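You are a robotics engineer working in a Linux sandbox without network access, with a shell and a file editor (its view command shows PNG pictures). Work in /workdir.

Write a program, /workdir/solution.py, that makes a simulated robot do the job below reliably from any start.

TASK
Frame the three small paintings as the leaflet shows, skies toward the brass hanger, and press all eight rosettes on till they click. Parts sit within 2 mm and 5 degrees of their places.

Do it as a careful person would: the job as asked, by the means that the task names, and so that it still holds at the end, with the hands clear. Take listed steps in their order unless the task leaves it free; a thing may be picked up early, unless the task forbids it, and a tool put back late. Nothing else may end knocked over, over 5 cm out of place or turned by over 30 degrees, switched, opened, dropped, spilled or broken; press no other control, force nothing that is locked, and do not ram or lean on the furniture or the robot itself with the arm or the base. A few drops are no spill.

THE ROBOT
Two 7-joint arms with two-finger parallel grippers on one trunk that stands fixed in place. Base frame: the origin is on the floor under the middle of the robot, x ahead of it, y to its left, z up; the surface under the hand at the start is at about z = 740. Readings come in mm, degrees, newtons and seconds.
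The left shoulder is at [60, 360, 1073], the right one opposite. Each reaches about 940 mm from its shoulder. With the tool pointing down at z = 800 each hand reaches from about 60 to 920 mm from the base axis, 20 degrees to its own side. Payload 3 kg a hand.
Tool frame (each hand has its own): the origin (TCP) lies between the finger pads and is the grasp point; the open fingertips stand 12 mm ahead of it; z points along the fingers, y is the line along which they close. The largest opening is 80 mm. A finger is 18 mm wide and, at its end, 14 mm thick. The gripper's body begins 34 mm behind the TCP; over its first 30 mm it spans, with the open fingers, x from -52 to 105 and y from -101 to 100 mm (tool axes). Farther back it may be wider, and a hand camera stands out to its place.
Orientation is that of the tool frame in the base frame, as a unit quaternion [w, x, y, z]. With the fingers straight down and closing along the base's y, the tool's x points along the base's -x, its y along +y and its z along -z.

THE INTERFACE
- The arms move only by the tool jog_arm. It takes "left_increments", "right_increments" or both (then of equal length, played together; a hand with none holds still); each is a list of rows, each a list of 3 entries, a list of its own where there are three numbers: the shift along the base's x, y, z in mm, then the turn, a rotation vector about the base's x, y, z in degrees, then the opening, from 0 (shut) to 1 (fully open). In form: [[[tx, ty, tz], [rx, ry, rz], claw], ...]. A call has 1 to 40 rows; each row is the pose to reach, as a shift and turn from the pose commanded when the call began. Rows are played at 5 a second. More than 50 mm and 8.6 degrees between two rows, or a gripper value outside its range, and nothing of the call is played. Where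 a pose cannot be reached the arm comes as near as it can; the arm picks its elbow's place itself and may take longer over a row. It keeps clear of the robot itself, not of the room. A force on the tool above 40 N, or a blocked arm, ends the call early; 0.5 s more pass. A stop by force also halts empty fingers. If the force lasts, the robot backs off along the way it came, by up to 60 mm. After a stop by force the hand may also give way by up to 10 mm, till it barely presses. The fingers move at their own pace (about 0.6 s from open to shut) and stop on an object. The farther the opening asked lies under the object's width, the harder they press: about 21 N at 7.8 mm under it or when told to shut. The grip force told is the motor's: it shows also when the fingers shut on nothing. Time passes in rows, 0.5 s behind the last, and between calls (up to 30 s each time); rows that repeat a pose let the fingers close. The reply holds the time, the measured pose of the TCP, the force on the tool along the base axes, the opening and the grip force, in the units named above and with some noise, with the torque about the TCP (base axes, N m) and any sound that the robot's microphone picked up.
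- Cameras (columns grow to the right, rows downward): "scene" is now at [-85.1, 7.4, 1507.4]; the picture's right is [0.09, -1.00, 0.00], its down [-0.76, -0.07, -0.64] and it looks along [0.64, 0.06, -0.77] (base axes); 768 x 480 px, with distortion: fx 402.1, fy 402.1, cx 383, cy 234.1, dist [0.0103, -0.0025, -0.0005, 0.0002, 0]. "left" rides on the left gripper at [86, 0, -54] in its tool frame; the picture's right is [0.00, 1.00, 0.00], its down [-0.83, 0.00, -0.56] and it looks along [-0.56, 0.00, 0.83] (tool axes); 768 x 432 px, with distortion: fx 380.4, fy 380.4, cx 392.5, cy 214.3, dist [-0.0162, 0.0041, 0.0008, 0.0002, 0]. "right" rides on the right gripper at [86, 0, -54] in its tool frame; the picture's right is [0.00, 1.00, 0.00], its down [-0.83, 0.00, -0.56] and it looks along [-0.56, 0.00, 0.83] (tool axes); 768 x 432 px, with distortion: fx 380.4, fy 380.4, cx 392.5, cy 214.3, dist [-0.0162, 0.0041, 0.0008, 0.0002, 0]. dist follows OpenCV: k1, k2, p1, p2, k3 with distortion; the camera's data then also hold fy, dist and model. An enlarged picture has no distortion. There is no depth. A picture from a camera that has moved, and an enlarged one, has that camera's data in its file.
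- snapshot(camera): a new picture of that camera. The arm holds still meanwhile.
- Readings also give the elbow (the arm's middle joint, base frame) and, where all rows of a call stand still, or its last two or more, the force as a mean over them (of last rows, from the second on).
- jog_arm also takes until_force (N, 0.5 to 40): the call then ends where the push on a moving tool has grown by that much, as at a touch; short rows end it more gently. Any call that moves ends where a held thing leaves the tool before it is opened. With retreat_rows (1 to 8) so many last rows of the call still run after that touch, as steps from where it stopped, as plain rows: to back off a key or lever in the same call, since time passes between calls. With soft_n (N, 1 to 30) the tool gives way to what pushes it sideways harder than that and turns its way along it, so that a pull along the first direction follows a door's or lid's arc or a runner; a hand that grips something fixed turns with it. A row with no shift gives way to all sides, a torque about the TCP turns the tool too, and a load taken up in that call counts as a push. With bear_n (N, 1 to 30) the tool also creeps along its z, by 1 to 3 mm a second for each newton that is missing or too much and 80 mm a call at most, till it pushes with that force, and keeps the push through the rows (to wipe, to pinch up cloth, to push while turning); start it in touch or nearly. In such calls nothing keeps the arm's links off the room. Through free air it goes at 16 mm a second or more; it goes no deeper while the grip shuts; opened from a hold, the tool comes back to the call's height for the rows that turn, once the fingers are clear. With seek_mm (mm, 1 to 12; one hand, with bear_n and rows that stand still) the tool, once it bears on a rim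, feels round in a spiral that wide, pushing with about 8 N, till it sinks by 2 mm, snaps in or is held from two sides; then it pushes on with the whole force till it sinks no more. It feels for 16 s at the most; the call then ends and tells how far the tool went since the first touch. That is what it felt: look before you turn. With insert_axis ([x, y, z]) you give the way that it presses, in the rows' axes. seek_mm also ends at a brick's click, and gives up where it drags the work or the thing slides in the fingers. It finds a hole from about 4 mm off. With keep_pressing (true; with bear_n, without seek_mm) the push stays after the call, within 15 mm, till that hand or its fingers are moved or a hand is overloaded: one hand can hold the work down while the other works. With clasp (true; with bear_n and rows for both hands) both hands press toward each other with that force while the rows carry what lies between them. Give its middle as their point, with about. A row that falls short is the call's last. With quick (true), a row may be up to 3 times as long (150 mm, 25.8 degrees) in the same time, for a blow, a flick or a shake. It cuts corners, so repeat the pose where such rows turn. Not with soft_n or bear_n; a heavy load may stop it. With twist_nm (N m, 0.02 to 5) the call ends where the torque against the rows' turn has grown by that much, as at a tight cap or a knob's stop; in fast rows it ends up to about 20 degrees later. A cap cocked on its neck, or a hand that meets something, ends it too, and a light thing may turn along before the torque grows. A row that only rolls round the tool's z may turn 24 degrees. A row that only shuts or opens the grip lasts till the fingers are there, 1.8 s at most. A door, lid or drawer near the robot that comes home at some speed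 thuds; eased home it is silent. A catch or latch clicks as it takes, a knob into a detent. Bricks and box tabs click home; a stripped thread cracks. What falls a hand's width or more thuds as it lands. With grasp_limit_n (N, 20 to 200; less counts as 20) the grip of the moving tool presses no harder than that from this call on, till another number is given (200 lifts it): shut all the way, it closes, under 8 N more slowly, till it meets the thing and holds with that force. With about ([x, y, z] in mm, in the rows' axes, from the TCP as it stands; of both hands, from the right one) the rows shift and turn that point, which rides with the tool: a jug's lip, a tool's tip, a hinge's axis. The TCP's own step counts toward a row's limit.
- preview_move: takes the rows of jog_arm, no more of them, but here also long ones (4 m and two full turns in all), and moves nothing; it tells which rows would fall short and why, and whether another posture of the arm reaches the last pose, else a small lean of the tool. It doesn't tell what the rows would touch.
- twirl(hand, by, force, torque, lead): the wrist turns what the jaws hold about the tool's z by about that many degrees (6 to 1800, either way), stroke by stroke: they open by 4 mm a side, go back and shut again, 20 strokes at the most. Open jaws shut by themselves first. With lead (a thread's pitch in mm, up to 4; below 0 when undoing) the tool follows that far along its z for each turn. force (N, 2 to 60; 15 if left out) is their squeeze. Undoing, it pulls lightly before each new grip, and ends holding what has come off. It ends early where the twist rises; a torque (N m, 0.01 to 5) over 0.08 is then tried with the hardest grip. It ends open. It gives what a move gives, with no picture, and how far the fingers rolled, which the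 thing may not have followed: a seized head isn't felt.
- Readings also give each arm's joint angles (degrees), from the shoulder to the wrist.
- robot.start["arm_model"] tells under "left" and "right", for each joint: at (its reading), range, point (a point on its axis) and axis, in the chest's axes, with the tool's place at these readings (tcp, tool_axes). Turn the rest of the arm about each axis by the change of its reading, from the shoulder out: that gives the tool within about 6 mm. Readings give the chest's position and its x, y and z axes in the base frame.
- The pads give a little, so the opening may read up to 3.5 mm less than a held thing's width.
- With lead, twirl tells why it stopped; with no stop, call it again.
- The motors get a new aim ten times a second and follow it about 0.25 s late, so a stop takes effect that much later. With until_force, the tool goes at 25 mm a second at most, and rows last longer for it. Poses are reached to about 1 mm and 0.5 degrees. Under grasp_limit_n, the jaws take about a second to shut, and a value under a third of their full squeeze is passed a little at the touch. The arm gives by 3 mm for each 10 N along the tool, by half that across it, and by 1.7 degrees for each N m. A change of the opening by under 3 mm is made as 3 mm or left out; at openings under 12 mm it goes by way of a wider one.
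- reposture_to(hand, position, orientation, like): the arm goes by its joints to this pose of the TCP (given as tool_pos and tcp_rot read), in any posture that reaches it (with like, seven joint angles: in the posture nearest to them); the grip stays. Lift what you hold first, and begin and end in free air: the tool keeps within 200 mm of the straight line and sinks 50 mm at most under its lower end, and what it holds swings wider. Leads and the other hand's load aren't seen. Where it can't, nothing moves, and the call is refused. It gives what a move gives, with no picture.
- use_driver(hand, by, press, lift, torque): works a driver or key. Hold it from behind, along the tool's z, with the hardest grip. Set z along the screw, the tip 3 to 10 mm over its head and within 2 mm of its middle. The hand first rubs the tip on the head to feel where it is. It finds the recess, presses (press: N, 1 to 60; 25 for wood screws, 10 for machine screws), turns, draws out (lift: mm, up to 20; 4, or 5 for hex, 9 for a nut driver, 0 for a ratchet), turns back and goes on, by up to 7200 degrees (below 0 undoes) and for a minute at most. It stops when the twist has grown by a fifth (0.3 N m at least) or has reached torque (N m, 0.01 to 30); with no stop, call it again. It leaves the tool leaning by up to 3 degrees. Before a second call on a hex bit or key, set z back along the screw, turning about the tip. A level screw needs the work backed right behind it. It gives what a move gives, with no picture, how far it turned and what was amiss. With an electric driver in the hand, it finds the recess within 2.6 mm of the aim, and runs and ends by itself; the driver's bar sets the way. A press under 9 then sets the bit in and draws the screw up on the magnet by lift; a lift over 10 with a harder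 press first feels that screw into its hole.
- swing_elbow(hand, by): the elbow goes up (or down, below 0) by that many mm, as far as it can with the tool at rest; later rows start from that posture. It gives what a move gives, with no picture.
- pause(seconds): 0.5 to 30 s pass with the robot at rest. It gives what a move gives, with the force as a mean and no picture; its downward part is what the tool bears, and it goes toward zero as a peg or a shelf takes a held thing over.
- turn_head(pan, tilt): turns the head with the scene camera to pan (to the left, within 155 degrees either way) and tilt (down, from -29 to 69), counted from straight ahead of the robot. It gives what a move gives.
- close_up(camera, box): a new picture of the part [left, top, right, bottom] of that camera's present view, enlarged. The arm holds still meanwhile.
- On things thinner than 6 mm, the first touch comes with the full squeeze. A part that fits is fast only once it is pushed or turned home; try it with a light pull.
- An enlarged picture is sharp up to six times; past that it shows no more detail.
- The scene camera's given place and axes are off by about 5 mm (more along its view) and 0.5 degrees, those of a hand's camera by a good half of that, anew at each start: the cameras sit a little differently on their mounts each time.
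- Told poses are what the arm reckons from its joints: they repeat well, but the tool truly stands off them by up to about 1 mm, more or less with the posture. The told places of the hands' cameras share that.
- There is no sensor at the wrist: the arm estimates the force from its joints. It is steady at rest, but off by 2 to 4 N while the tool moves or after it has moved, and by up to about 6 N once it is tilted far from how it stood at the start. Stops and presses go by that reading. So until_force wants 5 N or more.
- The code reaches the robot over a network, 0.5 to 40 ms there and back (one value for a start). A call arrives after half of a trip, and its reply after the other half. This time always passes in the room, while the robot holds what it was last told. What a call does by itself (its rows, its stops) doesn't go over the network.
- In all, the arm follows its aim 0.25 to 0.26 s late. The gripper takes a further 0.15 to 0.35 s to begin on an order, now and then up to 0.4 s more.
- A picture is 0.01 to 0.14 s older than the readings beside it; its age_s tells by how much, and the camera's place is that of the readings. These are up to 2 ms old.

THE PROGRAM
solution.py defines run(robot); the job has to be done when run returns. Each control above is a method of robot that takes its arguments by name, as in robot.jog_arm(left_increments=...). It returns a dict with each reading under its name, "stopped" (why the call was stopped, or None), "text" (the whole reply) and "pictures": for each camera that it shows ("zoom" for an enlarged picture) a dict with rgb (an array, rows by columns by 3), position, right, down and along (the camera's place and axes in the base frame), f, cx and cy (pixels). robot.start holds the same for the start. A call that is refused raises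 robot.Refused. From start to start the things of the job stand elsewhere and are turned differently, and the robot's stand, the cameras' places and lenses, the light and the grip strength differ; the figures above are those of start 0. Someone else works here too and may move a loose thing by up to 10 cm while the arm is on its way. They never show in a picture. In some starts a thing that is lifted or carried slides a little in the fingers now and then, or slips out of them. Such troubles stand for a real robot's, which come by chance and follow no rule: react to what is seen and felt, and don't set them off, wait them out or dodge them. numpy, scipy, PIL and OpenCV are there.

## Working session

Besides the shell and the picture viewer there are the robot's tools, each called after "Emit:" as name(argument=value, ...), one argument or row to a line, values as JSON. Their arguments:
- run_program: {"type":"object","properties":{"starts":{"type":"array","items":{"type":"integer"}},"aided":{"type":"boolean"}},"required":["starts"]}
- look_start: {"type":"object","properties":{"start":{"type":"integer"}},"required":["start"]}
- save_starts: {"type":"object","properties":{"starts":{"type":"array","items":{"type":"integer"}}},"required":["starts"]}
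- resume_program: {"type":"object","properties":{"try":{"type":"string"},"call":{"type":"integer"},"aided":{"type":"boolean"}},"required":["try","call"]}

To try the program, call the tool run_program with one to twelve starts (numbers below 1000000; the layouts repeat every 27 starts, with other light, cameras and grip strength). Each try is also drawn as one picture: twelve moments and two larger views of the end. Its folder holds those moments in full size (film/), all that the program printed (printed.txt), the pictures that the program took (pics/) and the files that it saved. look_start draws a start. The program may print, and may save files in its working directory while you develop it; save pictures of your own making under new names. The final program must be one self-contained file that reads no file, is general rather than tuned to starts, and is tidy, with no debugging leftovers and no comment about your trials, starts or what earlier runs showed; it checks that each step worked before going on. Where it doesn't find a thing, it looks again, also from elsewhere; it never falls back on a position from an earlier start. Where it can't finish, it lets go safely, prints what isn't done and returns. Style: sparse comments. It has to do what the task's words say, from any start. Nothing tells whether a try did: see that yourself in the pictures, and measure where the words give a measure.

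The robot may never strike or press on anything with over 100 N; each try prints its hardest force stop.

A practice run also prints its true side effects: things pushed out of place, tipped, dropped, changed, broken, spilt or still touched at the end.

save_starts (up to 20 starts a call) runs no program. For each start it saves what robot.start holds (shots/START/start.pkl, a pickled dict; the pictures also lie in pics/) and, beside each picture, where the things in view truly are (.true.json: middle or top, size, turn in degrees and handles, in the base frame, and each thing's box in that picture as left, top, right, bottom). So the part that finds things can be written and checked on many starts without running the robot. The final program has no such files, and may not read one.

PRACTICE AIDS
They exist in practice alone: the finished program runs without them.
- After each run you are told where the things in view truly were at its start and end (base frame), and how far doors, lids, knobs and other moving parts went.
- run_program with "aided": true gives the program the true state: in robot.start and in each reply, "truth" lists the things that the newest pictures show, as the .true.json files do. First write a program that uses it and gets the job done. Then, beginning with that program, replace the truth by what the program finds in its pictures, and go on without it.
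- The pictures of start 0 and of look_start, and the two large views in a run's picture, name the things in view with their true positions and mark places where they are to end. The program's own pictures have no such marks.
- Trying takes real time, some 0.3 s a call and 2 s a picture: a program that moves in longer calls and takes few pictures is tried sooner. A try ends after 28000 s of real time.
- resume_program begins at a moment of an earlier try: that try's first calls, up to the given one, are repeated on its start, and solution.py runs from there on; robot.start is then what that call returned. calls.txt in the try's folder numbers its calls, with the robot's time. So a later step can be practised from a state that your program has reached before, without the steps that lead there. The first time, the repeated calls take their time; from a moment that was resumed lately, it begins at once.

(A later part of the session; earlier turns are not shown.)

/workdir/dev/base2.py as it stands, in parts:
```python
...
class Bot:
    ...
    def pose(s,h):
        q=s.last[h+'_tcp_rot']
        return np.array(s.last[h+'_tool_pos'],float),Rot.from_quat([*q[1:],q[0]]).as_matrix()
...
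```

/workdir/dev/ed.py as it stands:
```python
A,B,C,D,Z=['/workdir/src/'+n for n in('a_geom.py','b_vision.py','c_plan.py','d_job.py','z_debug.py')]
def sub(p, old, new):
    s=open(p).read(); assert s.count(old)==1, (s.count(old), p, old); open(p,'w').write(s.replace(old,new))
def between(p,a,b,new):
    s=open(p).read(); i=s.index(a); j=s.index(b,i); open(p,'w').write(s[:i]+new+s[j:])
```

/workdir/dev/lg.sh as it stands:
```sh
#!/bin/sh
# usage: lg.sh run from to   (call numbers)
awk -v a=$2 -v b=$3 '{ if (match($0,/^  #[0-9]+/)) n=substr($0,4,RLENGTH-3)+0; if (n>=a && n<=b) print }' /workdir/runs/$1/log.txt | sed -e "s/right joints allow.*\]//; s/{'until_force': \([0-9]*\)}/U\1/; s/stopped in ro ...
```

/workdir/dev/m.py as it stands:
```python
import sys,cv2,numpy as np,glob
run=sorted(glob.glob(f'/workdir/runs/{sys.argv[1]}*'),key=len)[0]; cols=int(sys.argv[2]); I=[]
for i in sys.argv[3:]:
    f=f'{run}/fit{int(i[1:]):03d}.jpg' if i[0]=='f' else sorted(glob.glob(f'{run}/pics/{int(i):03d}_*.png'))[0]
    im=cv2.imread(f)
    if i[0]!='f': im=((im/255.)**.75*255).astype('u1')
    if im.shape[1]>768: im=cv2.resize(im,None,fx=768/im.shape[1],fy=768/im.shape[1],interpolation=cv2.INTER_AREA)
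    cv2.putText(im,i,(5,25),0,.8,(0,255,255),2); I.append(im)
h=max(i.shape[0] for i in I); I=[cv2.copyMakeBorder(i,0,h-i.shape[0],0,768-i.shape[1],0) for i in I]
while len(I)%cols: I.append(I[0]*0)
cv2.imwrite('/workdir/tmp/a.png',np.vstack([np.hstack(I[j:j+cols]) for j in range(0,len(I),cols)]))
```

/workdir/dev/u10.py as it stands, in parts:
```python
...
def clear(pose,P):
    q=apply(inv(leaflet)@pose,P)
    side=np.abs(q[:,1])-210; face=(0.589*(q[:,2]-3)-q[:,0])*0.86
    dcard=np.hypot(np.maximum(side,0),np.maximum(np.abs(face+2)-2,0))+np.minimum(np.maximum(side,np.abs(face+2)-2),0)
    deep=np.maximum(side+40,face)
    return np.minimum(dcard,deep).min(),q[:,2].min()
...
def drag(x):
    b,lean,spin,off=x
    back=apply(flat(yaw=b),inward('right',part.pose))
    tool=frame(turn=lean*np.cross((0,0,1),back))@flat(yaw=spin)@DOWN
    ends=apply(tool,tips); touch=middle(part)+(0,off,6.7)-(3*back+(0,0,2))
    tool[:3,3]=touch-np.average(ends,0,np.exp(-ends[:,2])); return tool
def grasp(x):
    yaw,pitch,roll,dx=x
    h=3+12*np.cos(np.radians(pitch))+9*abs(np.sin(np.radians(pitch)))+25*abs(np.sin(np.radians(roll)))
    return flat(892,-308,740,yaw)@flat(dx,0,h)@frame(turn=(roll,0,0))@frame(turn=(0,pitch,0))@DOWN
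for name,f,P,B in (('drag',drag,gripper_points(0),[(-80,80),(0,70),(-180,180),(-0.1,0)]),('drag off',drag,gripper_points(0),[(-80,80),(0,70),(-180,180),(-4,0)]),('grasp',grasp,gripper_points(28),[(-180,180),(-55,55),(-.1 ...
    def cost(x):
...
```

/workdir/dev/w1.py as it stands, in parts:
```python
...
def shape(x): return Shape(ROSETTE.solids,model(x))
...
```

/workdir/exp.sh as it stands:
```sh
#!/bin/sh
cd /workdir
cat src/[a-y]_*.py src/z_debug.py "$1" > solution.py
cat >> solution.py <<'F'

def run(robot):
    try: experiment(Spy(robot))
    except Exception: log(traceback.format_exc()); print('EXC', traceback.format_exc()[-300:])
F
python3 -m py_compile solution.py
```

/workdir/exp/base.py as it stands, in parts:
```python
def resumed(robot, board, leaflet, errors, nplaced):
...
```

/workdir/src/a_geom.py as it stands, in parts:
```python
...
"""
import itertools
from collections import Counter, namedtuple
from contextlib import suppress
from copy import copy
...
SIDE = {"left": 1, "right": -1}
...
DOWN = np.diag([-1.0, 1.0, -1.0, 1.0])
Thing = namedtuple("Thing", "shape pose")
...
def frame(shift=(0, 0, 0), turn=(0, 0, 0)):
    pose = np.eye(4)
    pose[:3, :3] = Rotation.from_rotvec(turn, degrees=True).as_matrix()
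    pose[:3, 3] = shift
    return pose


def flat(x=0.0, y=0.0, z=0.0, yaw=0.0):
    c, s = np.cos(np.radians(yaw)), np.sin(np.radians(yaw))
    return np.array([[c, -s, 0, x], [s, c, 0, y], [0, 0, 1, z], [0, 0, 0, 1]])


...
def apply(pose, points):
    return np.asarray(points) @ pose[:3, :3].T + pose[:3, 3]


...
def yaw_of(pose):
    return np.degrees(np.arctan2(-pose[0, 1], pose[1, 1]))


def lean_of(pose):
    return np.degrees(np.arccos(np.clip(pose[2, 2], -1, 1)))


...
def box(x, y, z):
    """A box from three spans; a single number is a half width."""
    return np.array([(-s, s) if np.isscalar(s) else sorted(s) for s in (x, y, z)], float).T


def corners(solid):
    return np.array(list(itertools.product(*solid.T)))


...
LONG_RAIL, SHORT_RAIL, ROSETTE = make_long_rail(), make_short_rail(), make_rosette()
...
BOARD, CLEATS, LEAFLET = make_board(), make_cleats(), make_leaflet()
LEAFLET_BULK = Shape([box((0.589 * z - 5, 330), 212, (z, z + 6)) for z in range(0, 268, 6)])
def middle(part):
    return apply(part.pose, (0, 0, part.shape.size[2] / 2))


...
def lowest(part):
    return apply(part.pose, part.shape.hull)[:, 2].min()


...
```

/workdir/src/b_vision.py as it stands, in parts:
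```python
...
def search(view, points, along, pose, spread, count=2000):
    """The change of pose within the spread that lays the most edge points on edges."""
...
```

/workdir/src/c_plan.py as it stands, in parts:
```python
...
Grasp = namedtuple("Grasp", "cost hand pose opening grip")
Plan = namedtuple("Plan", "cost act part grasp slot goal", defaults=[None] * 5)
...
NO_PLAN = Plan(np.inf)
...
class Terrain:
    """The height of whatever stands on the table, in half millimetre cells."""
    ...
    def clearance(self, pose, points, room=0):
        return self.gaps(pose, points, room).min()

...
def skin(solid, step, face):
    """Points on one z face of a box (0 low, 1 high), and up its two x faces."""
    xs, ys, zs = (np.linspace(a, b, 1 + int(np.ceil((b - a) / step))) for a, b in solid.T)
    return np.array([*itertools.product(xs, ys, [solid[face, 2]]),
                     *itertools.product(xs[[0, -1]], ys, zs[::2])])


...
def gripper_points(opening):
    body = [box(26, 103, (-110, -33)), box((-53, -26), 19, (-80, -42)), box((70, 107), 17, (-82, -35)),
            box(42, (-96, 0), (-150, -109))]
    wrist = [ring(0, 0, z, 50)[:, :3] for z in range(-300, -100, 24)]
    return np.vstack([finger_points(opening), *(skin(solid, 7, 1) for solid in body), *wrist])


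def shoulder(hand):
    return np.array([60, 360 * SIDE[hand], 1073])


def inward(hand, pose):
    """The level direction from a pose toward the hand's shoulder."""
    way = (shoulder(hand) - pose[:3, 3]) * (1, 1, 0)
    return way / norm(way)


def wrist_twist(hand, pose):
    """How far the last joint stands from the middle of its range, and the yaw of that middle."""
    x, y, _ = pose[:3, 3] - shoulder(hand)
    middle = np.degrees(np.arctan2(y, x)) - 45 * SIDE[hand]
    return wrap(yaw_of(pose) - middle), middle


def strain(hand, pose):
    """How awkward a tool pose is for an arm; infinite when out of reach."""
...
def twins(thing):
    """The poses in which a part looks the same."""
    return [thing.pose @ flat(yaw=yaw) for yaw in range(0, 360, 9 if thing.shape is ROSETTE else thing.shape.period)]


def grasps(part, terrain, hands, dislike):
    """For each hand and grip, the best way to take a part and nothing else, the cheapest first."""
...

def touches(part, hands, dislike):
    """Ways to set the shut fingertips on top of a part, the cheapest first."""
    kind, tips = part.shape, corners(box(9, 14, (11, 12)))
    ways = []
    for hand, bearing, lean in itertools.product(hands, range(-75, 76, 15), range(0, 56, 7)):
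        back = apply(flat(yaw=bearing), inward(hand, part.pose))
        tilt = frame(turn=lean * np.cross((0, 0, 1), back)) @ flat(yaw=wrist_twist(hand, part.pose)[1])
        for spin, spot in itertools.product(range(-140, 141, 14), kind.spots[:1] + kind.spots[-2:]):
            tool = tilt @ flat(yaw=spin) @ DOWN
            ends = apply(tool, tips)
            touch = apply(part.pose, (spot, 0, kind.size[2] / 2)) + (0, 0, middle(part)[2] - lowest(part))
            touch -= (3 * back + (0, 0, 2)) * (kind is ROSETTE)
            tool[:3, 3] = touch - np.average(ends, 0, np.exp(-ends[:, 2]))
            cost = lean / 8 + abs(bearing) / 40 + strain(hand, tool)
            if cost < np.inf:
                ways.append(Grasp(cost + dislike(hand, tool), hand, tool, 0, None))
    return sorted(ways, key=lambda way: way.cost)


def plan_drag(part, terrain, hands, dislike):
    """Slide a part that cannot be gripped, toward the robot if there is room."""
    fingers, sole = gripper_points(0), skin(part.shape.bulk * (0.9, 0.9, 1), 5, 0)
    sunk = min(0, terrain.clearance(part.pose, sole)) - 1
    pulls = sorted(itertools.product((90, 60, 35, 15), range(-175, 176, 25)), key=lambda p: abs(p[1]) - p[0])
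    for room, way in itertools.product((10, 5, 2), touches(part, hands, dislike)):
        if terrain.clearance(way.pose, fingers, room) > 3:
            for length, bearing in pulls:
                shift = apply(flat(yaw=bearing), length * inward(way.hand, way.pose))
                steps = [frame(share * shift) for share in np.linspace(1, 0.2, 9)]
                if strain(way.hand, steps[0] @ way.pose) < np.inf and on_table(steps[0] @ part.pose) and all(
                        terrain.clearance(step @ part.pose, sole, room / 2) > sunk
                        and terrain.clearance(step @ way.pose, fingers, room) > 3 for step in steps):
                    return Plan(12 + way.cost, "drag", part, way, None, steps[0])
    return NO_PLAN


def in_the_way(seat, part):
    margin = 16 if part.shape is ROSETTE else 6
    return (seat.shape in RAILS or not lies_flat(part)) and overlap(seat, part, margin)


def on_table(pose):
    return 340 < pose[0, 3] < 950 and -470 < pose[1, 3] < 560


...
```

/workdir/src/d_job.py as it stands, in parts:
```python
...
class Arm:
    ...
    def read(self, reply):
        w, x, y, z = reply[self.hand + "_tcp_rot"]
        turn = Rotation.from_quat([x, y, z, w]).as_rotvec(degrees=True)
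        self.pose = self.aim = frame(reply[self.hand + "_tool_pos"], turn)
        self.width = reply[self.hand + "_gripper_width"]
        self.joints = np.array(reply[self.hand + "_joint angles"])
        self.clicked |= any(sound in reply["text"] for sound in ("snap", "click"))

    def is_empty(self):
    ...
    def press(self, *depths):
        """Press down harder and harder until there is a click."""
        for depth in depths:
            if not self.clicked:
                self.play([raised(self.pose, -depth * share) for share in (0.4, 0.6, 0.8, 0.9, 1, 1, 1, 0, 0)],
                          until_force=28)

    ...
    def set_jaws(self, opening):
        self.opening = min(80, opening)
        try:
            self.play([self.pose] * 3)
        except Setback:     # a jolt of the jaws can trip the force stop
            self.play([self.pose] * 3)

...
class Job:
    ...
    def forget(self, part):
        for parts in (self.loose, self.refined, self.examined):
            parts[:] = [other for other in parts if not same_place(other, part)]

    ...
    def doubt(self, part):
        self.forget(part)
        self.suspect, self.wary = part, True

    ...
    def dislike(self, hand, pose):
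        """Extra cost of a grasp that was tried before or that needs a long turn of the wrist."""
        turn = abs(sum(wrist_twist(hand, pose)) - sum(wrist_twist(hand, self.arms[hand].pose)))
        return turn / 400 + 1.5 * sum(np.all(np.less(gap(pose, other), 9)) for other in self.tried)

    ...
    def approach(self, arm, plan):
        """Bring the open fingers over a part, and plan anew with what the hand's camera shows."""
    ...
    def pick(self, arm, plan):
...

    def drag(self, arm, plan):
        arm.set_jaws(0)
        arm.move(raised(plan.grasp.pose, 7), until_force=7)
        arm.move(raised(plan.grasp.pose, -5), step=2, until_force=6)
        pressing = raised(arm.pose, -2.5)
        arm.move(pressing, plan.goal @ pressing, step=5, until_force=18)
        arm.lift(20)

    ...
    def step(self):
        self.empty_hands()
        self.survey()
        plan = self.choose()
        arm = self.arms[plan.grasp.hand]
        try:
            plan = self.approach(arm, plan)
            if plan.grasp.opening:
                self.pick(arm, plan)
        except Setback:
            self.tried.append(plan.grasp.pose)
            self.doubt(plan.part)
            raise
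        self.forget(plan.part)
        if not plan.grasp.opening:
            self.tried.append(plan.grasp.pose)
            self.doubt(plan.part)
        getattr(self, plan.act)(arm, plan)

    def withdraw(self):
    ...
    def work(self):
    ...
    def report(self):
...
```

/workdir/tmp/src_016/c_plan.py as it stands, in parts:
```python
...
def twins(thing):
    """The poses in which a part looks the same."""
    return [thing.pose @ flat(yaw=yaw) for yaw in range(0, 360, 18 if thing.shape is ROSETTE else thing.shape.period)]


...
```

```bash
cd /workdir; cat > dev/u11.py <<'E'
exec(open('u10.py').read().split("for name,f,P,B")[0].replace('side+40','side+9'))
P=gripper_points(28)
def reach(pose):
    axis = pose[:3, 2]; back = shoulder('right') - (pose[:3, 3] - 207 * axis); aside = back - (back @ axis) * axis
    return norm(back - 88 * aside / norm(aside))
for dx in (0,-3):
  print('dx',dx,'pitch ->',*['%9d'%p for p in range(-20,-48,-4)])
  for yaw in range(40,76,4):
    print('%13d'%yaw,*['%5.1f/%3d'%(min(clear(grasp((yaw,p,0,dx)),P)[0],99),reach(grasp((yaw,p,0,dx)))) for p in range(-20,-48,-4)])
P=gripper_points(0); R=[]
for b in range(0,80,4):
  for lean in range(10,60,2):
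    for spin in range(-180,180,6):
        t=drag((b,lean,spin,0))
        if strain('right',t)<np.inf:
            c,z=clear(t,P[::1])
            if z>3 and c>5: R.append((c,z,b,lean,spin,reach(t)))
R.sort(reverse=True); print(len(R)); print(np.array(R[:12]))
E
cd dev; python3 u11.py
```

```text
dx 0 pitch ->       -20       -24       -28       -32       -36       -40       -44
           40  -3.5/707  -2.0/700  -1.7/694  -0.1/689   2.0/684   4.0/680   5.9/677
           44  -1.7/710  -1.9/703   0.2/697   2.3/692   4.3/688   6.3/684   7.6/681
           48  -1.8/712  -0.0/706   2.0/701   4.1/696   6.6/692   8.2/688   8.9/686
           52  -0.2/715   1.6/710   3.8/705   6.4/700   9.1/696  10.0/693  11.0/691
           56   1.2/719   3.5/713   6.2/709   8.5/705  10.4/701  12.3/699  13.4/696
           60   3.1/722   4.0/717   7.4/713   7.7/710  10.5/707  14.3/705  15.9/703
           64   2.9/726   3.9/722   5.7/718   7.3/715  11.0/713  15.0/711  18.5/710
           68   0.7/730   4.3/726   4.5/723   7.5/721  11.6/719  15.8/718  19.8/717
           72   0.2/734   3.3/731   4.1/729   8.1/727  12.4/726  16.7/725  21.2/725
dx -3 pitch ->       -20       -24       -28       -32       -36       -40       -44
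           40  -1.9/705  -1.3/698  -0.3/692   1.9/686   4.0/682   6.1/678   7.3/675
           44  -1.5/707  -0.2/701   2.1/695   4.2/690   6.3/686   8.1/682   8.7/679
           48  -0.0/710   2.1/704   4.2/699   6.5/694   9.0/690   9.9/686  10.8/684
           52   1.8/714   3.9/708   6.4/703   9.2/698  11.1/695  12.2/691  13.3/689
           56   3.6/717   6.2/712   9.0/707   9.7/703  12.5/700  14.7/697  15.8/695
           60   4.2/721   6.2/716   7.7/712   9.5/708  13.0/706  16.9/703  18.5/701
           64   2.7/724   6.5/720   6.8/717   9.7/714  13.6/712  17.7/710  20.7/709
           68   2.5/728   5.0/725   6.5/722  10.2/720  14.4/718  18.6/717  22.5/716
           72   3.0/733   3.7/730   6.8/728  11.0/726  15.2/725  19.6/725  24.0/724
2
[[   6.04    5.04   24.     54.   -168.    659.61]
 [   6.      3.91   48.     30.     66.    712.84]]
```

```bash
cd /workdir; cat > tmp/p.py <<'E'
import sys; sys.path.insert(0,'dev')
from ed import *
sub(C, "range(0, 360, 9 if thing.shape is ROSETTE else thing.shape.period)", "range(0, 360, 18 if thing.shape is ROSETTE else thing.shape.period)")
between(C, "def touches(", "def in_the_way", '''def touches(part, hands, dislike):
    """Ways to set the shut fingertips, or one of the open ones, on top of a part; the cheapest first."""
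    kind, ways = part.shape, []
    poises = [(0, 14, lean) for lean in range(0, 56, 7)] + [(80, y, lean) for y in ((40, 54), (-40, -54)) for lean in (0, 4)]
    for hand, bearing, (opening, span, lean) in itertools.product(hands, range(-45, 46, 15), poises):
        back = apply(flat(yaw=bearing), inward(hand, part.pose))
        tilt = frame(turn=lean * np.cross((0, 0, 1), back)) @ flat(yaw=wrist_twist(hand, part.pose)[1])
        for spin, spot in itertools.product(range(-140, 141, 14), kind.spots[:1] + kind.spots[-2:]):
            tool = tilt @ flat(yaw=spin) @ DOWN
            ends = apply(tool, corners(box(9, span, (11, 12))))
            touch = apply(part.pose, (spot, 0, kind.size[2] / 2)) + (0, 0, middle(part)[2] - lowest(part))
            touch -= (3 * back + (0, 0, 2)) * (kind is ROSETTE and not opening)
            tool[:3, 3] = touch - np.average(ends, 0, np.exp(-ends[:, 2] / (1 + opening / 20)))
            cost = lean / 8 + abs(bearing) / 40 + opening / 40 + strain(hand, tool)
            if cost < np.inf:
                ways.append(Grasp(cost + dislike(hand, tool), hand, tool, opening, None))
    return sorted(ways, key=lambda way: way.cost)


def plan_drag(part, terrain, hands, dislike):
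    """Slide a part that cannot be gripped, toward the robot if there is room."""
    sole = skin(part.shape.bulk * (0.9, 0.9, 1), 5, 0)
    sunk = min(0, terrain.clearance(part.pose, sole)) - 1
    pulls = sorted(itertools.product((90, 60, 35, 15), range(-175, 176, 25)), key=lambda p: abs(p[1]) - p[0])
    for room, way in itertools.product((10, 5, 2), touches(part, hands, dislike)):
        fingers = gripper_points(way.opening)
        if terrain.clearance(way.pose, fingers, room) > 3 + way.opening / 40:
            for length, bearing in pulls:
                shift = apply(flat(yaw=bearing), length * inward(way.hand, way.pose))
                steps = [frame(share * shift) for share in np.linspace(1, 0.2, 9)]
                if strain(way.hand, steps[0] @ way.pose) < np.inf and on_table(steps[0] @ part.pose) and all(
                        terrain.clearance(step @ part.pose, sole, room / 2) > sunk
                        and terrain.clearance(step @ way.pose, fingers, room) > 3 for step in steps):
                    return Plan(12 + way.cost, "drag", part, way, None, steps[0])
    return NO_PLAN


''')
sub(D, '''    def drag(self, arm, plan):
        arm.set_jaws(0)''', '''    def drag(self, arm, plan):
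        arm.set_jaws(plan.grasp.opening)''')
between(D, '''        try:
            plan = self.approach(arm, plan)''', '''        getattr(self, plan.act)''', '''        try:
            plan = self.approach(arm, plan)
            if plan.grasp.grip is not None:
                self.pick(arm, plan)
        except Setback:
            self.tried.append(plan.grasp.pose)
            self.doubt(plan.part)
            raise
        self.forget(plan.part)
        if not arm.held:
            self.tried.append(plan.grasp.pose)
            self.doubt(plan.part)
''')
E
python3 tmp/p.py
cat > dev/u9.py <<'E'
from h import *
board=flat(660.06,29.07,740,0.17); leaflet=board@flat(164.64,-93.55,0,1.54)
terrain=Terrain([Thing(LEAFLET_BULK,leaflet),Thing(BOARD,board)])
for y in (-295,-302,-308,-320,-340):
  o=[]
  for x in (860,880,892,905,925,950):
    part=Thing(ROSETTE,flat(x,y,740,-11.7)); t0=time.time()
    g=grasps(part,terrain,SIDE,lambda *a:0); t1=time.time()
    d=plan_drag(part,terrain,SIDE,lambda *a:0)
    o.append('%4.1f/%4.1f %s'%(g[0].cost if g else np.inf,d.cost,'o%2d y%4.0f l%2.0f'%(d.grasp.opening,yaw_of(d.grasp.pose),lean_of(d.grasp.pose@DOWN)) if d.grasp else ' '*13))
  print(y,*o,sep=' | ')
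E
cd dev; python3 u9.py
```

```text
-295 |  inf/17.1 o 0 y  72 l35 |  inf/ inf               |  inf/ inf               |  inf/ inf               |  inf/ inf               |  inf/ inf              
-302 |  7.9/17.5 o 0 y  86 l35 |  inf/ inf               |  inf/ inf               |  inf/ inf               |  inf/ inf               |  inf/ inf              
-308 |  5.8/17.5 o 0 y  85 l35 |  inf/17.0 o80 y -91 l 4 |  inf/18.2 o80 y -77 l 4 |  inf/ inf               |  inf/ inf               |  inf/ inf              
-320 |  3.3/14.1 o80 y  76 l 0 |  5.7/16.6 o80 y -78 l 4 | 10.2/18.1 o80 y -78 l 4 |  inf/18.2 o80 y -64 l 4 |  inf/ inf               |  inf/ inf              
-340 |  2.8/14.0 o80 y  88 l 0 |  5.0/15.0 o80 y  88 l 4 |  6.0/16.0 o80 y  88 l 4 |  9.1/17.0 o80 y  88 l 4 |  inf/ inf               |  inf/ inf              
```

```bash
cd /workdir; cat > tmp/p.py <<'E'
import sys; sys.path.insert(0,'dev')
from ed import *
between(C, "def touches(", "def plan_drag", '''def touches(part, hands, dislike):
    """Ways to set the shut fingertips, or one of the open ones, on top of a part; the cheapest first."""
    kind, ways = part.shape, []
    poises = [(0, lean, lean / 8, box(9, 14, (11, 12))) for lean in range(0, 56, 7)]
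    poises += [(80, lean, 2 + lean / 8 + abs(x) / 3, box((x, x), (y, y), (12, 12)))
               for lean in (0, 4) for x in (0, 5, -5) for y in (46, -46)]
    for hand, bearing, (opening, lean, cost, tip) in itertools.product(hands, range(-45, 46, 15), poises):
        back = apply(flat(yaw=bearing), inward(hand, part.pose))
        tilt = frame(turn=lean * np.cross((0, 0, 1), back)) @ flat(yaw=wrist_twist(hand, part.pose)[1])
        for spin, spot in itertools.product(range(-140, 141, 14), {0, *kind.spots[-2:]}):
            tool = tilt @ flat(yaw=spin) @ DOWN
            ends = apply(tool, corners(tip))
            touch = apply(part.pose, (spot, 0, kind.size[2] / 2)) + (0, 0, middle(part)[2] - lowest(part))
            touch -= (3 * back + (0, 0, 2)) * (kind is ROSETTE and not opening)
            tool[:3, 3] = touch - np.average(ends, 0, np.exp(-ends[:, 2]))
            effort = cost + abs(bearing) / 40 + strain(hand, tool)
            if effort < np.inf:
                ways.append(Grasp(effort + dislike(hand, tool), hand, tool, opening, None))
    return sorted(ways, key=lambda way: way.cost)


''')
E
python3 tmp/p.py; cd dev; time python3 u9.py; cd ..; grep -n "" runs/023_start17/calls.txt | sed -n 556,561p; grep "prepare\|calibrate_head" runs/023_start17/log.txt; cat > exp/e24.py <<'E'
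def experiment(robot):
    job = resumed(robot, (660.06, 29.07, 740, 0.17), (164.64, -93.55, 0, 1.54), [[0.77, 1.15, -4.06, 0.28, -0.12, -0.11], [0.67, -1.4, 6.26, 0.14, -0.07, -0.08]], 9)
    job.placed += [s for s in job.slots[9:] if s.pose[1, 3] != SLOT[1] or s.pose[0, 3] != SLOT[0]]
    job.clicks = 7
    job.work(); job.report()
SLOT = (50, 37.5)
E
grep "^approach FIT rosette" runs/023_start17/log.txt | grep -o "\-> \[[^]]*\]"
```

```text
-295 |  inf/17.1 o 0 y  72 l35 |  inf/ inf               |  inf/ inf               |  inf/ inf               |  inf/ inf               |  inf/ inf              
-302 |  7.9/16.5 o80 y  77 l 4 |  inf/18.7 o80 y -91 l 4 |  inf/20.0 o80 y -77 l 4 |  inf/ inf               |  inf/ inf               |  inf/ inf              
-308 |  5.8/16.5 o80 y  77 l 4 |  inf/17.0 o80 y -91 l 4 |  inf/19.4 o80 y -77 l 4 |  inf/ inf               |  inf/ inf               |  inf/ inf              
-320 |  3.3/14.2 o80 y  76 l 0 |  5.7/16.5 o80 y  90 l 4 | 10.2/18.1 o80 y -78 l 4 |  inf/19.1 o80 y -64 l 4 |  inf/ inf               |  inf/ inf              
-340 |  2.8/14.0 o80 y  88 l 0 |  5.0/15.0 o80 y  88 l 4 |  6.0/16.0 o80 y  88 l 4 |  9.1/17.1 o80 y  88 l 4 |  inf/ inf               |  inf/ inf              
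556:556 861.0 s jog_arm
557:557 862.7 s jog_arm
558:558 862.8 s close_up
559:559 862.8 s close_up
560:560 869.1 s jog_arm
561:561 870.7 s jog_arm
    fit17 calibrate_head board q 0.87 d [ 2.96  4.11 -9.58 -0.3   0.08  0.42] at [663.01  33.19 730.42   0.58] 
calibrate_head scene error [ 0.69 -0.63 -7.85  0.19  0.15  0.44] (7.4s)
prepare (array([660.06,  29.07, 740.  ,   0.  ,   0.  ,   0.17]), array([164.64, -93.55,   0.  ,   0.  ,   0.  ,   1.54]), ['hill painting', 'field painting', 'moor painting'], [array([ 0.77,  1.15, -4.06,  0.28, -0.12, -0.11]), array([ 0.67, -1.4 ,  6.26,  0.14, -0.07, -0.08])]) (45.1s)
-> [ 50.  112.5]
-> [-50.  112.5]
-> [-50.   37.5]
-> [-50.  -37.5]
-> [ 50.  -37.5]
-> [  50.  -112.5]
-> [ -50.  -112.5]
real	0m19.530s
user	0m19.390s
sys	0m0.221s
```

```bash
cd /workdir; cat > tmp/p.py <<'E'
import sys; sys.path.insert(0,'dev')
from ed import *
sub(D, '''        self.clicked |= any(sound in reply["text"] for sound in ("snap", "click"))
''', '''        self.clicked |= bool(re.search(r"heard:.*(snap|click)", reply["text"]))
''')
sub(A, "import itertools\n", "import itertools\nimport re\n")
sub(D, '''        for depth in depths:
            if not self.clicked:''', '''        for depth in depths:
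            if not self.clicked:''')
E
python3 tmp/p.py; grep -h -m3 "heard" runs/023_start17/log.txt | cut -c1-250; cat exp/base.py exp/e24.py > exp/tmp.py; ./exp.sh exp/tmp.py
```

```text
  #380 jog_ l n9 [0. 0. 0.] {'until_force': 28} -> [711.9, 143.2, 780.6] w 18.6 F [-0.2, -2.0, -2.6] t 606.5  heard: snap
  #408 jog_ l n9 [0. 0. 0.] {'until_force': 28} -> [611.0, 142.6, 782.0] w 19.2 F [1.0, -0.5, 4.7] t 647.4 stopped in row 5 (left hand): the force on the tool changed by as much as was asked; the commanded pose now lies on the row's line, as far alon
  #438 jog_ r n9 [0. 0. 0.] {'until_force': 28} -> [611.3, 67.6, 782.3] w 18.3 F [-0.9, 0.4, 1.2] t 688.6 stopped in row 6 (right hand): the force on the tool changed by as much as was asked; the commanded pose now lies on the row's line, as far alon
```

Emit:
resume_program(
  try="023_start17",
  call=557,
  aided=true,
)

```text
start 17: the program ran to its end; ended at 1039 s after 97 calls; force stops 0; side effects: none; picture: runs/025_start17/film.png
truly, at the start (base frame, mm): small hill painting middle [501.0, -44.0, 744.0], turned -31.0 degrees; small field painting middle [570.0, -432.0, 744.0], turned 100.0 degrees; small moor painting middle [466.0, -229.0, 744.0], turned -65.0 degrees; long frame rail middle [591.0, 417.0, 749.0], turned 95.0 degrees; long frame rail middle [482.0, 274.0, 749.0], turned -79.0 degrees; short frame rail middle [792.0, 238.0, 749.0], turned 6.0 degrees; short frame rail middle [797.0, 327.0, 749.0], turned 172.0 degrees; short frame rail middle [784.0, 489.0, 749.0], turned 160.0 degrees; short frame rail middle [724.0, 399.0, 749.0], turned -5.0 degrees; brass rosette middle [559.0, 43.0, 747.0], turned -108.0 degrees; brass rosette middle [664.0, -189.0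, 747.0], turned -102.0 degrees; brass rosette middle [698.0, -266.0, 747.0], turned 158.0 degrees; brass rosette middle [575.0, -245.0, 747.0], turned -110.0 degrees; brass rosette middle [684.0, -341.0, 747.0], turned 160.0 degrees; brass rosette middle [691.0, -142.0, 747.0], turned -120.0 degrees; brass rosette middle [892.0, -308.0, 747.0], turned 42.0 degrees
truly, at the end (base frame, mm): small hill painting middle [660.0, 105.0, 750.0], turned -90.0 degrees; small field painting middle [660.0, 30.0, 750.0], turned -90.0 degrees; small moor painting middle [660.0, -45.0, 750.0], turned -90.0 degrees; long frame rail middle [710.0, 30.0, 758.0], turned 90.0 degrees; long frame rail middle [610.0, 30.0, 758.0], turned -90.0 degrees; short frame rail middle [660.0, -7.0, 758.0], turned 0.0 degrees; short frame rail middle [660.0, 67.0, 758.0], turned 180.0 degrees; short frame rail middle [659.0, 143.0, 758.0], turned -180.0 degrees; short frame rail middle [660.0, -82.0, 758.0], turned 0.0 degrees; brass rosette middle [710.0, 143.0, 774.0], turned 130.0 degrees; brass rosette middle [610.0, -82.0, 774.0], turned -128.0 degrees; brass rosette middle [610.0, -7.0, 774.0], turned 160.0 degrees; brass rosette middle [710.0, -82.0, 774.0], turned -93.0 degrees; brass rosette middle [610.0, 68.0, 774.0], turned 179.0 degrees; brass rosette middle [610.0, 143.0, 774.0], turned 162.0 degrees; brass rosette middle [710.0, 68.0, 774.0], turned 18.0 degrees
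8 the rosette does not lie as it seemed to
The frame is assembled.
```

```bash
cd /workdir; sh dev/lg.sh 025_start17 18 70 200 | grep -v "n26\|measure_board" | head -60; ls runs | tail -3
```

```text
 #18 jog_ r n2 [0. 0. 5.9] -> [848.5, -310.7, 859.6] w 80.0 F [-0.1, 1.5, 0.1] t 893.5 
 #20 jog_ r n5 [-68.1 -47.2 19.7] -> [349.9, -650.2, 1000.3] w 80.0 F [-0.3, 1.4, 1.4] t 900.8 
survey 1 loose of 1, 1 examined (22.5s)
choose DRAG rosette at [ 892.09 -309.76 746.7 -11.53] tip 0 foot 0.0 -> [-79.54 -42.12] cost 18.4 right tool [ 846.56 -320.08 762.38 -77.59] open 80 grip [ 4.12 -1.32 -77.51] (1.1s)
 #22 jog_ r n4 [ 51.79 35.03 -17.9 ] -> [841.9, -322.4, 832.1] w 80.0 F [-0.3, 1.1, 0.8] t 909.0 
 fit5 inspect rosette q 0.73 d [-0.39 -0.5 -0.1 0.02 -0.01 -1.3 ] at [ 891.61 -310.17 739.9 -12.83] truth [892.0, -308.0, 747.0] yaw 42.0 tilt 0 z [740.0, 753.0]
 #24 jog_ r n5 [ 5.32 -3.05 -49.53] -> [847.6, -326.0, 782.9] w 80.0 F [0.3, 0.8, 1.3] t 911.4 
 #25 jog_ r n2 [-0.38 0.55 -0.33] U8 -> [847.1, -325.6, 782.5] w 80.0 F [0.3, 1.0, 2.1] t 912.3 
 fit6 approach rosette q 0.55 d [ 0.08 -0.32 0.11 -0.05 0.02 0.24] at [ 891.56 -310.45 740.11 -12.59] truth [892.0, -308.0, 747.0] yaw 42.0 tilt 0 z [740.0, 753.0]
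approach DRAG rosette at [ 891.56 -310.11 746.7 -12.83] tip 0 foot 0.0 -> [-79.82 -41.58] cost 20.4 right tool [ 847.31 -325.86 762.57 -77.63] open 80 grip [ 4.32 -0.21 -77.53] (11.3s)
 #27 jog_ r n3 [-0.12 -0.15 -0.07] -> [847.2, -325.6, 782.7] w 80.0 F [0.2, 0.9, 2.1] t 913.6 
 #28 jog_ r n2 [ 0.11 -0.26 -13.13] U7 -> [847.5, -325.6, 769.7] w 80.0 F [0.3, 0.8, 1.6] t 914.8 
 #29 jog_ r n8 [ 0. 0. -12.] U6 -> [848.1, -325.4, 762.7] w 80.0 F [0.5, 1.2, 1.1] t 917.0 TOUCH
 #30 jog_ r n21 [-79.82 -41.58 -2.5 ] U18 -> [768.3, -367.0, 760.2] w 80.0 F [-0.2, 1.7, 0.7] t 921.7 
 #31 jog_ r n2 [ 0.02 -0.02 20. ] -> [768.6, -367.7, 780.0] w 80.0 F [0.2, 1.6, 1.0] t 922.7 
 #32 jog_ r n4 [ 0. 0. 80.] -> [768.0, -366.9, 860.5] w 80.0 F [1.1, 1.4, 1.6] t 924.0 
 #37 jog_ r n4 [ 52.04 37.52 -15.1 ] -> [838.5, -305.9, 854.0] w 80.0 F [-0.1, 1.1, 0.2] t 937.1 
 fit7 likeliest #38 q 0.78 rosette at [ 880.73 -315.61 751.67 -13.04] tip 4 foot 5.9 2.5s
 fit8 likeliest #39 q 0.88 rosette at [ 885.39 -315.27 746.87 -11.69] tip 0 foot 0.3 1.3s
examine rosette guess [ 884. -311. 746.7 0. ] -> rosette at [ 885.45 -315.28 746.7 -11.68] tip 0 foot 0.0 truth [885.0, -313.0, 747.0] yaw 42.0 tilt 0 z [740.0, 753.0] (12.9s)
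 #40 jog_ r n2 [0. 0. 6.] -> [838.3, -305.9, 859.5] w 80.0 F [0.1, 1.2, -0.3] t 941.9 
 #42 jog_ r n4 [-52.8 -37.1 14.6] -> [349.5, -650.0, 999.8] w 80.0 F [0.9, 2.2, 1.8] t 949.2 
survey 1 loose of 1, 1 examined (24.4s)
choose SET_ASIDE rosette at [ 885.45 -315.28 746.7 -11.68] tip 0 foot 0.0 -> [530. 25.] cost 8.4 right tool [ 883.77 -313.43 760.18 42.32] open 29 grip [ 0. 20.18 25. ] (0.6s)
 #44 jog_ r n5 [ 70.49 42.25 -24.08] -> [861.6, -334.6, 823.6] w 80.0 F [0.5, 1.4, 1.1] t 957.1 
 fit9 inspect rosette q 0.59 d [0.55 1.27 0.05 0. 0.01 0.06] at [ 886.24 -314.14 740.05 -11.63] truth [885.0, -313.0, 747.0] yaw 42.0 tilt 0 z [740.0, 753.0]
 #46 jog_ r n6 [ 24.7 20.51 -19.74] -> [886.4, -313.8, 803.6] w 30.7 F [-0.1, 2.8, 0.4] t 959.9 
 #47 jog_ r n2 [ -0.1 -0.29 -25.92] U8 -> [886.6, -314.2, 778.5] w 30.7 F [0.4, 2.0, 1.4] t 961.6 
 fit10 approach rosette q 0.76 d [-0.55 -0.53 0.69 0.03 0.04 1.03] at [ 885.65 -314.5 740.69 -10.6 ] truth [885.0, -313.0, 747.0] yaw 42.0 tilt 0 z [740.0, 753.0]
approach SET_ASIDE rosette at [ 886.3 -314.09 746.7 -11.63] tip 0 foot 0.0 -> [530. 25.] cost 9.9 right tool [ 886.48 -313.02 757.68 60.37] open 31 grip [ 0. 17.68 25. ] (9.0s)
 #49 jog_ r n7 [ 0.18 1.08 -20. ] U7 -> [886.5, -313.3, 757.9] w 30.7 F [0.0, 2.2, 0.1] t 963.7 
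 #50 jog_ r n3 [ 0.02 -0.28 0.22] -> [886.4, -313.4, 757.8] w 18.3 F [-0.1, 2.1, 0.4] t 964.9 
 #51 jog_ r n3 [ 0. 0. 12.] -> [886.4, -313.4, 770.6] w 18.3 F [0.3, 1.1, 0.4] t 966.0 
 fit11 measure_load rosette q 0.32 d [-0.16 -0.34 0.18 -0.03 -0.09 2.31] at [ 886.59 -313.63 753.1 62.79] 
 fit12 measure_load rosette q 0.60 d [-3.69 -0.37 1.25 -0.21 -0.11 1.71] at [ 884.91 -316.73 754.16 62.2 ] 
 fit13 measure_load rosette q 0.62 d [-3.25 -0.55 1.08 -0.78 0.45 -0.1 ] at [ 885.32 -316.57 754. 60.38] 
 fit14 measure_load rosette q 0.61 d [-3.69 -0.37 1.25 -0.19 -0.13 1.58] at [ 884.91 -316.73 754.16 62.06] 
measure_load tool in part [ 3.72 0.23 16.43 -0.17 -24.89 -1.73] tip 0 (1.1s)
 #55 jog_ r n11 [68. 59.35 -0.17] -> [533.6, 26.4, 768.3] w 18.3 F [-0.7, 1.0, 0.4] t 975.1 
 #56 jog_ r n2 [ -0.1 -0.15 -12.87] U6 -> [533.3, 26.1, 758.0] w 18.3 F [-0.1, 0.9, 1.3] t 976.4 TOUCH
 #57 jog_ r n3 [0. 0. 0.] -> [533.3, 26.1, 757.9] w 23.2 F [0.1, 1.1, 1.0] t 978.0 
 #58 jog_ r n2 [ 0. 0. -2.5] U8 -> [533.5, 26.5, 755.3] w 23.2 F [0.2, 0.6, 0.3] t 978.9 
 #59 jog_ r n3 [ 0.2 0.4 44.9] -> [533.8, 26.5, 800.2] w 23.2 F [-1.0, 0.8, 1.2] t 980.0 
 #60 jog_ r n3 [0. 0. 0.] -> [533.8, 26.6, 800.2] w 0.0 F [-1.0, 1.0, 1.1] t 981.6 
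 #61 jog_ r n3 [ 0. 0. 59.8] -> [533.4, 27.3, 860.1] w 0.0 F [0.2, 1.4, 1.5] t 982.7 
 #63 repo r n1 0 -> [349.2, -650.3, 1000.1] w 80.0 F [-0.6, 1.1, 1.2] t 993.5 
survey 1 loose of 1, 0 examined (10.2s)
choose FIT rosette at [532. 25. 746.7 0. ] tip 0 foot 0.0 -> [50. 37.5] cost -0.1 left tool [532. 25. 755. -0.] open 36 grip [ 0. 15. 0.] (0.7s)
 #67 jog_ l n7 [ 35.6 -120.7 -33.7] -> [532.2, 25.1, 825.1] w 79.7 F [0.6, -0.9, 1.7] t 1002.1 
 fit15 inspect rosette q 0.84 d [ 1.54 0.42 -0.11 -0.01 0.03 14.4 ] at [533.54 25.41 739.89 14.4 ] truth [533.0, 26.0, 747.0] yaw -3.0 tilt 0 z [740.0, 753.0]
 #69 jog_ l n5 [ 1.26 0.31 -50.1 ] -> [533.6, 25.2, 775.4] w 35.6 F [-0.2, -0.3, 0.3] t 1004.6 
 #70 jog_ l n2 [-0.14 0.21 -0.4 ] U8 -> [533.8, 25.6, 774.5] w 35.6 F [-0.3, 0.2, 0.2] t 1005.5 
 fit16 approach rosette q 0.97 d [ 0.36 0.04 -0.21 0.01 0.08 0.64] at [533.8 25.54 739.79 15.04] truth [533.0, 26.0, 747.0] yaw -3.0 tilt 0 z [740.0, 753.0]
approach FIT rosette at [533.46 25.41 746.7 14.4 ] tip 0 foot 0.0 -> [50. 37.5] cost 0.0 left tool [533.59 25.56 755. -3.6 ] open 36 grip [ 0. 15. 0.] (10.3s)
023_start17
023_start18
025_start17
```

```bash
cd /workdir; cat > tmp/p.py <<'E'
import sys; sys.path.insert(0,'dev')
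from ed import *
sub(C, '''    poises += [(80, lean, 2 + lean / 8 + abs(x) / 3, box((x, x), (y, y), (12, 12)))
               for lean in (0, 4) for x in (0, 5, -5) for y in (46, -46)]
''', '''    poises += [(80, lean, lean / 8 + abs(x) / 3 + abs(y) / 2 - 16, box((x, x), (y, y), (12, 12)))
               for lean in (0, 4) for x in (0, 5, -5) for y in (37, -37, 43, -43)]
''')
sub(C, '''(kind is ROSETTE and not opening)''', '''(kind is ROSETTE)      # behind the knob''')
sub(C, "> 3 + way.opening / 40:", "> 3:")
E
python3 tmp/p.py; cd dev; time python3 u9.py; cd ..; cat exp/base.py exp/e24.py > exp/tmp.py; ./exp.sh exp/tmp.py
```

```text
-295 |  inf/17.1 o 0 y  72 l35 |  inf/ inf               |  inf/ inf               |  inf/ inf               |  inf/ inf               |  inf/ inf              
-302 |  7.9/17.5 o 0 y  86 l35 |  inf/ inf               |  inf/23.9 o80 y -77 l 4 |  inf/ inf               |  inf/ inf               |  inf/ inf              
-308 |  5.8/17.5 o 0 y  85 l35 |  inf/20.8 o80 y -77 l 0 |  inf/23.9 o80 y -77 l 4 |  inf/ inf               |  inf/ inf               |  inf/ inf              
-320 |  3.3/16.2 o 0 y  34 l28 |  5.7/18.6 o80 y -78 l 4 | 10.2/19.6 o 0 y  84 l35 |  inf/20.6 o 0 y  84 l35 |  inf/ inf               |  inf/ inf              
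-340 |  2.8/14.6 o 0 y  44 l21 |  5.0/15.6 o 0 y  88 l28 |  6.0/16.5 o 0 y  88 l28 |  9.1/17.6 o 0 y  88 l28 |  inf/ inf               |  inf/ inf              
real	0m24.223s
user	0m24.142s
sys	0m0.196s
```

Emit:
resume_program(
  try="023_start17",
  call=557,
  aided=true,
)

```text
start 17: the program ran to its end; ended at 1440 s after 251 calls; force stops 0; side effects: none; picture: runs/026_start17/film.png
truly, at the start (base frame, mm): small hill painting middle [501.0, -44.0, 744.0], turned -31.0 degrees; small field painting middle [570.0, -432.0, 744.0], turned 100.0 degrees; small moor painting middle [466.0, -229.0, 744.0], turned -65.0 degrees; long frame rail middle [591.0, 417.0, 749.0], turned 95.0 degrees; long frame rail middle [482.0, 274.0, 749.0], turned -79.0 degrees; short frame rail middle [792.0, 238.0, 749.0], turned 6.0 degrees; short frame rail middle [797.0, 327.0, 749.0], turned 172.0 degrees; short frame rail middle [784.0, 489.0, 749.0], turned 160.0 degrees; short frame rail middle [724.0, 399.0, 749.0], turned -5.0 degrees; brass rosette middle [559.0, 43.0, 747.0], turned -108.0 degrees; brass rosette middle [664.0, -189.0, 747.0], turned -102.0 degrees; brass rosette middle [698.0, -266.0, 747.0], turned 158.0 degrees; brass rosette middle [575.0, -245.0, 747.0], turned -110.0 degrees; brass rosette middle [684.0, -341.0, 747.0], turned 160.0 degrees; brass rosette middle [691.0, -142.0, 747.0], turned -120.0 degrees; brass rosette middle [892.0, -308.0, 747.0], turned 42.0 degrees
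truly, at the end (base frame, mm): small hill painting middle [660.0, 105.0, 750.0], turned -90.0 degrees; small field painting middle [660.0, 29.0, 750.0], turned -90.0 degrees; small moor painting middle [660.0, -46.0, 750.0], turned -90.0 degrees; long frame rail middle [709.0, 30.0, 758.0], turned 90.0 degrees; long frame rail middle [609.0, 30.0, 758.0], turned -90.0 degrees; short frame rail middle [660.0, -8.0, 758.0], turned 0.0 degrees; short frame rail middle [659.0, 67.0, 758.0], turned 180.0 degrees; short frame rail middle [659.0, 142.0, 758.0], turned -180.0 degrees; short frame rail middle [660.0, -83.0, 758.0], turned 0.0 degrees; brass rosette middle [709.0, 142.0, 774.0], turned 130.0 degrees; brass rosette middle [610.0, -83.0, 774.0], turned -128.0 degrees; brass rosette middle [610.0, -8.0, 774.0], turned 160.0 degrees; brass rosette middle [710.0, -83.0, 774.0], turned -93.0 degrees; brass rosette middle [610.0, 67.0, 774.0], turned 179.0 degrees; brass rosette middle [609.0, 142.0, 774.0], turned 162.0 degrees; brass rosette middle [892.0, -308.0, 747.0], turned 42.0 degrees
12 the rosette is not where it was
31 the rosette is not where it was
49 the rosette is not where it was
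67 the rosette is not where it was
85 the rosette is not where it was
103 the rosette is not where it was
121 the rosette is not where it was
139 the rosette is not where it was
158 the rosette is not where it was
176 the rosette is not where it was
194 the rosette is not where it was
212 the rosette is not where it was
230 the rosette is not where it was
248 the rosette is not where it was
Not done: 1 x rosette not fitted
```

```bash
cd /workdir; grep -E "^choose|fit[0-9]* approach" runs/026_start17/log.txt | head -8 | cut -c1-200; n=$(grep -m1 -o "fit[0-9]* approach" runs/026_start17/log.txt | grep -o "[0-9]*"); python3 dev/m.py 026_start17 2 f$((n-1)) f$n
```

```text
choose SET_ASIDE rosette at [ 892.  -307.   746.7    0. ] tip 0 foot 0.0 -> [530.  25.] cost 11.6 right tool [ 894.27 -308.65  760.18   54.  ] open 28 grip [ 0.   20.18 25.  ] (0.5s)
    fit3 approach rosette q 0.13 d [ 2.28 -6.12 -0.03 -0.02  0.02  1.96] at [ 893.6  -314.99  739.97   -8.95] truth [892.0, -308.0, 747.0] yaw 42.0 tilt 0 z [740.0, 753.0]
choose DRAG rosette at [ 891.77 -309.65  746.7   168.39] tip 0 foot 0.0 -> [-79.4  -42.38] cost 22.9 right tool [ 851.28 -317.25  760.94  -77.6 ] open 80 grip [  4.32  -0.21 -77.5 ] (1.3s)
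    fit7 approach rosette q 0.18 d [-0.37  0.66  0.07  0.02 -0.02  1.56] at [ 891.73 -310.89  740.07  169.06] truth [892.0, -308.0, 747.0] yaw 42.0 tilt 0 z [740.0, 753.0]
choose DRAG rosette at [ 892.31 -309.63  746.7   -11.77] tip 0 foot 0.0 -> [-79.4  -42.38] cost 24.4 right tool [ 851.82 -317.23  760.94  -77.6 ] open 80 grip [  4.32  -0.21 -77.5 ] (1.6s)
    fit11 approach rosette q 0.16 d [-0.86 -0.74 -0.06 -0.02 -0.01  2.44] at [ 890.74 -310.56  739.94  -10.39] truth [892.0, -308.0, 747.0] yaw 42.0 tilt 0 z [740.0, 753.0]
choose DRAG rosette at [ 891.8  -310.    746.7    60.31] tip 0 foot 0.0 -> [-79.41 -42.35] cost 25.9 right tool [ 851.3  -317.59  760.94  -77.63] open 80 grip [  4.32  -0.21 -77.53] (1.7s)
    fit15 approach rosette q 0.18 d [ 0.21 -0.31  0.16 -0.    0.    1.89] at [ 891.76 -310.37  740.16   60.97] truth [892.0, -308.0, 747.0] yaw 42.0 tilt 0 z [740.0, 753.0]
```

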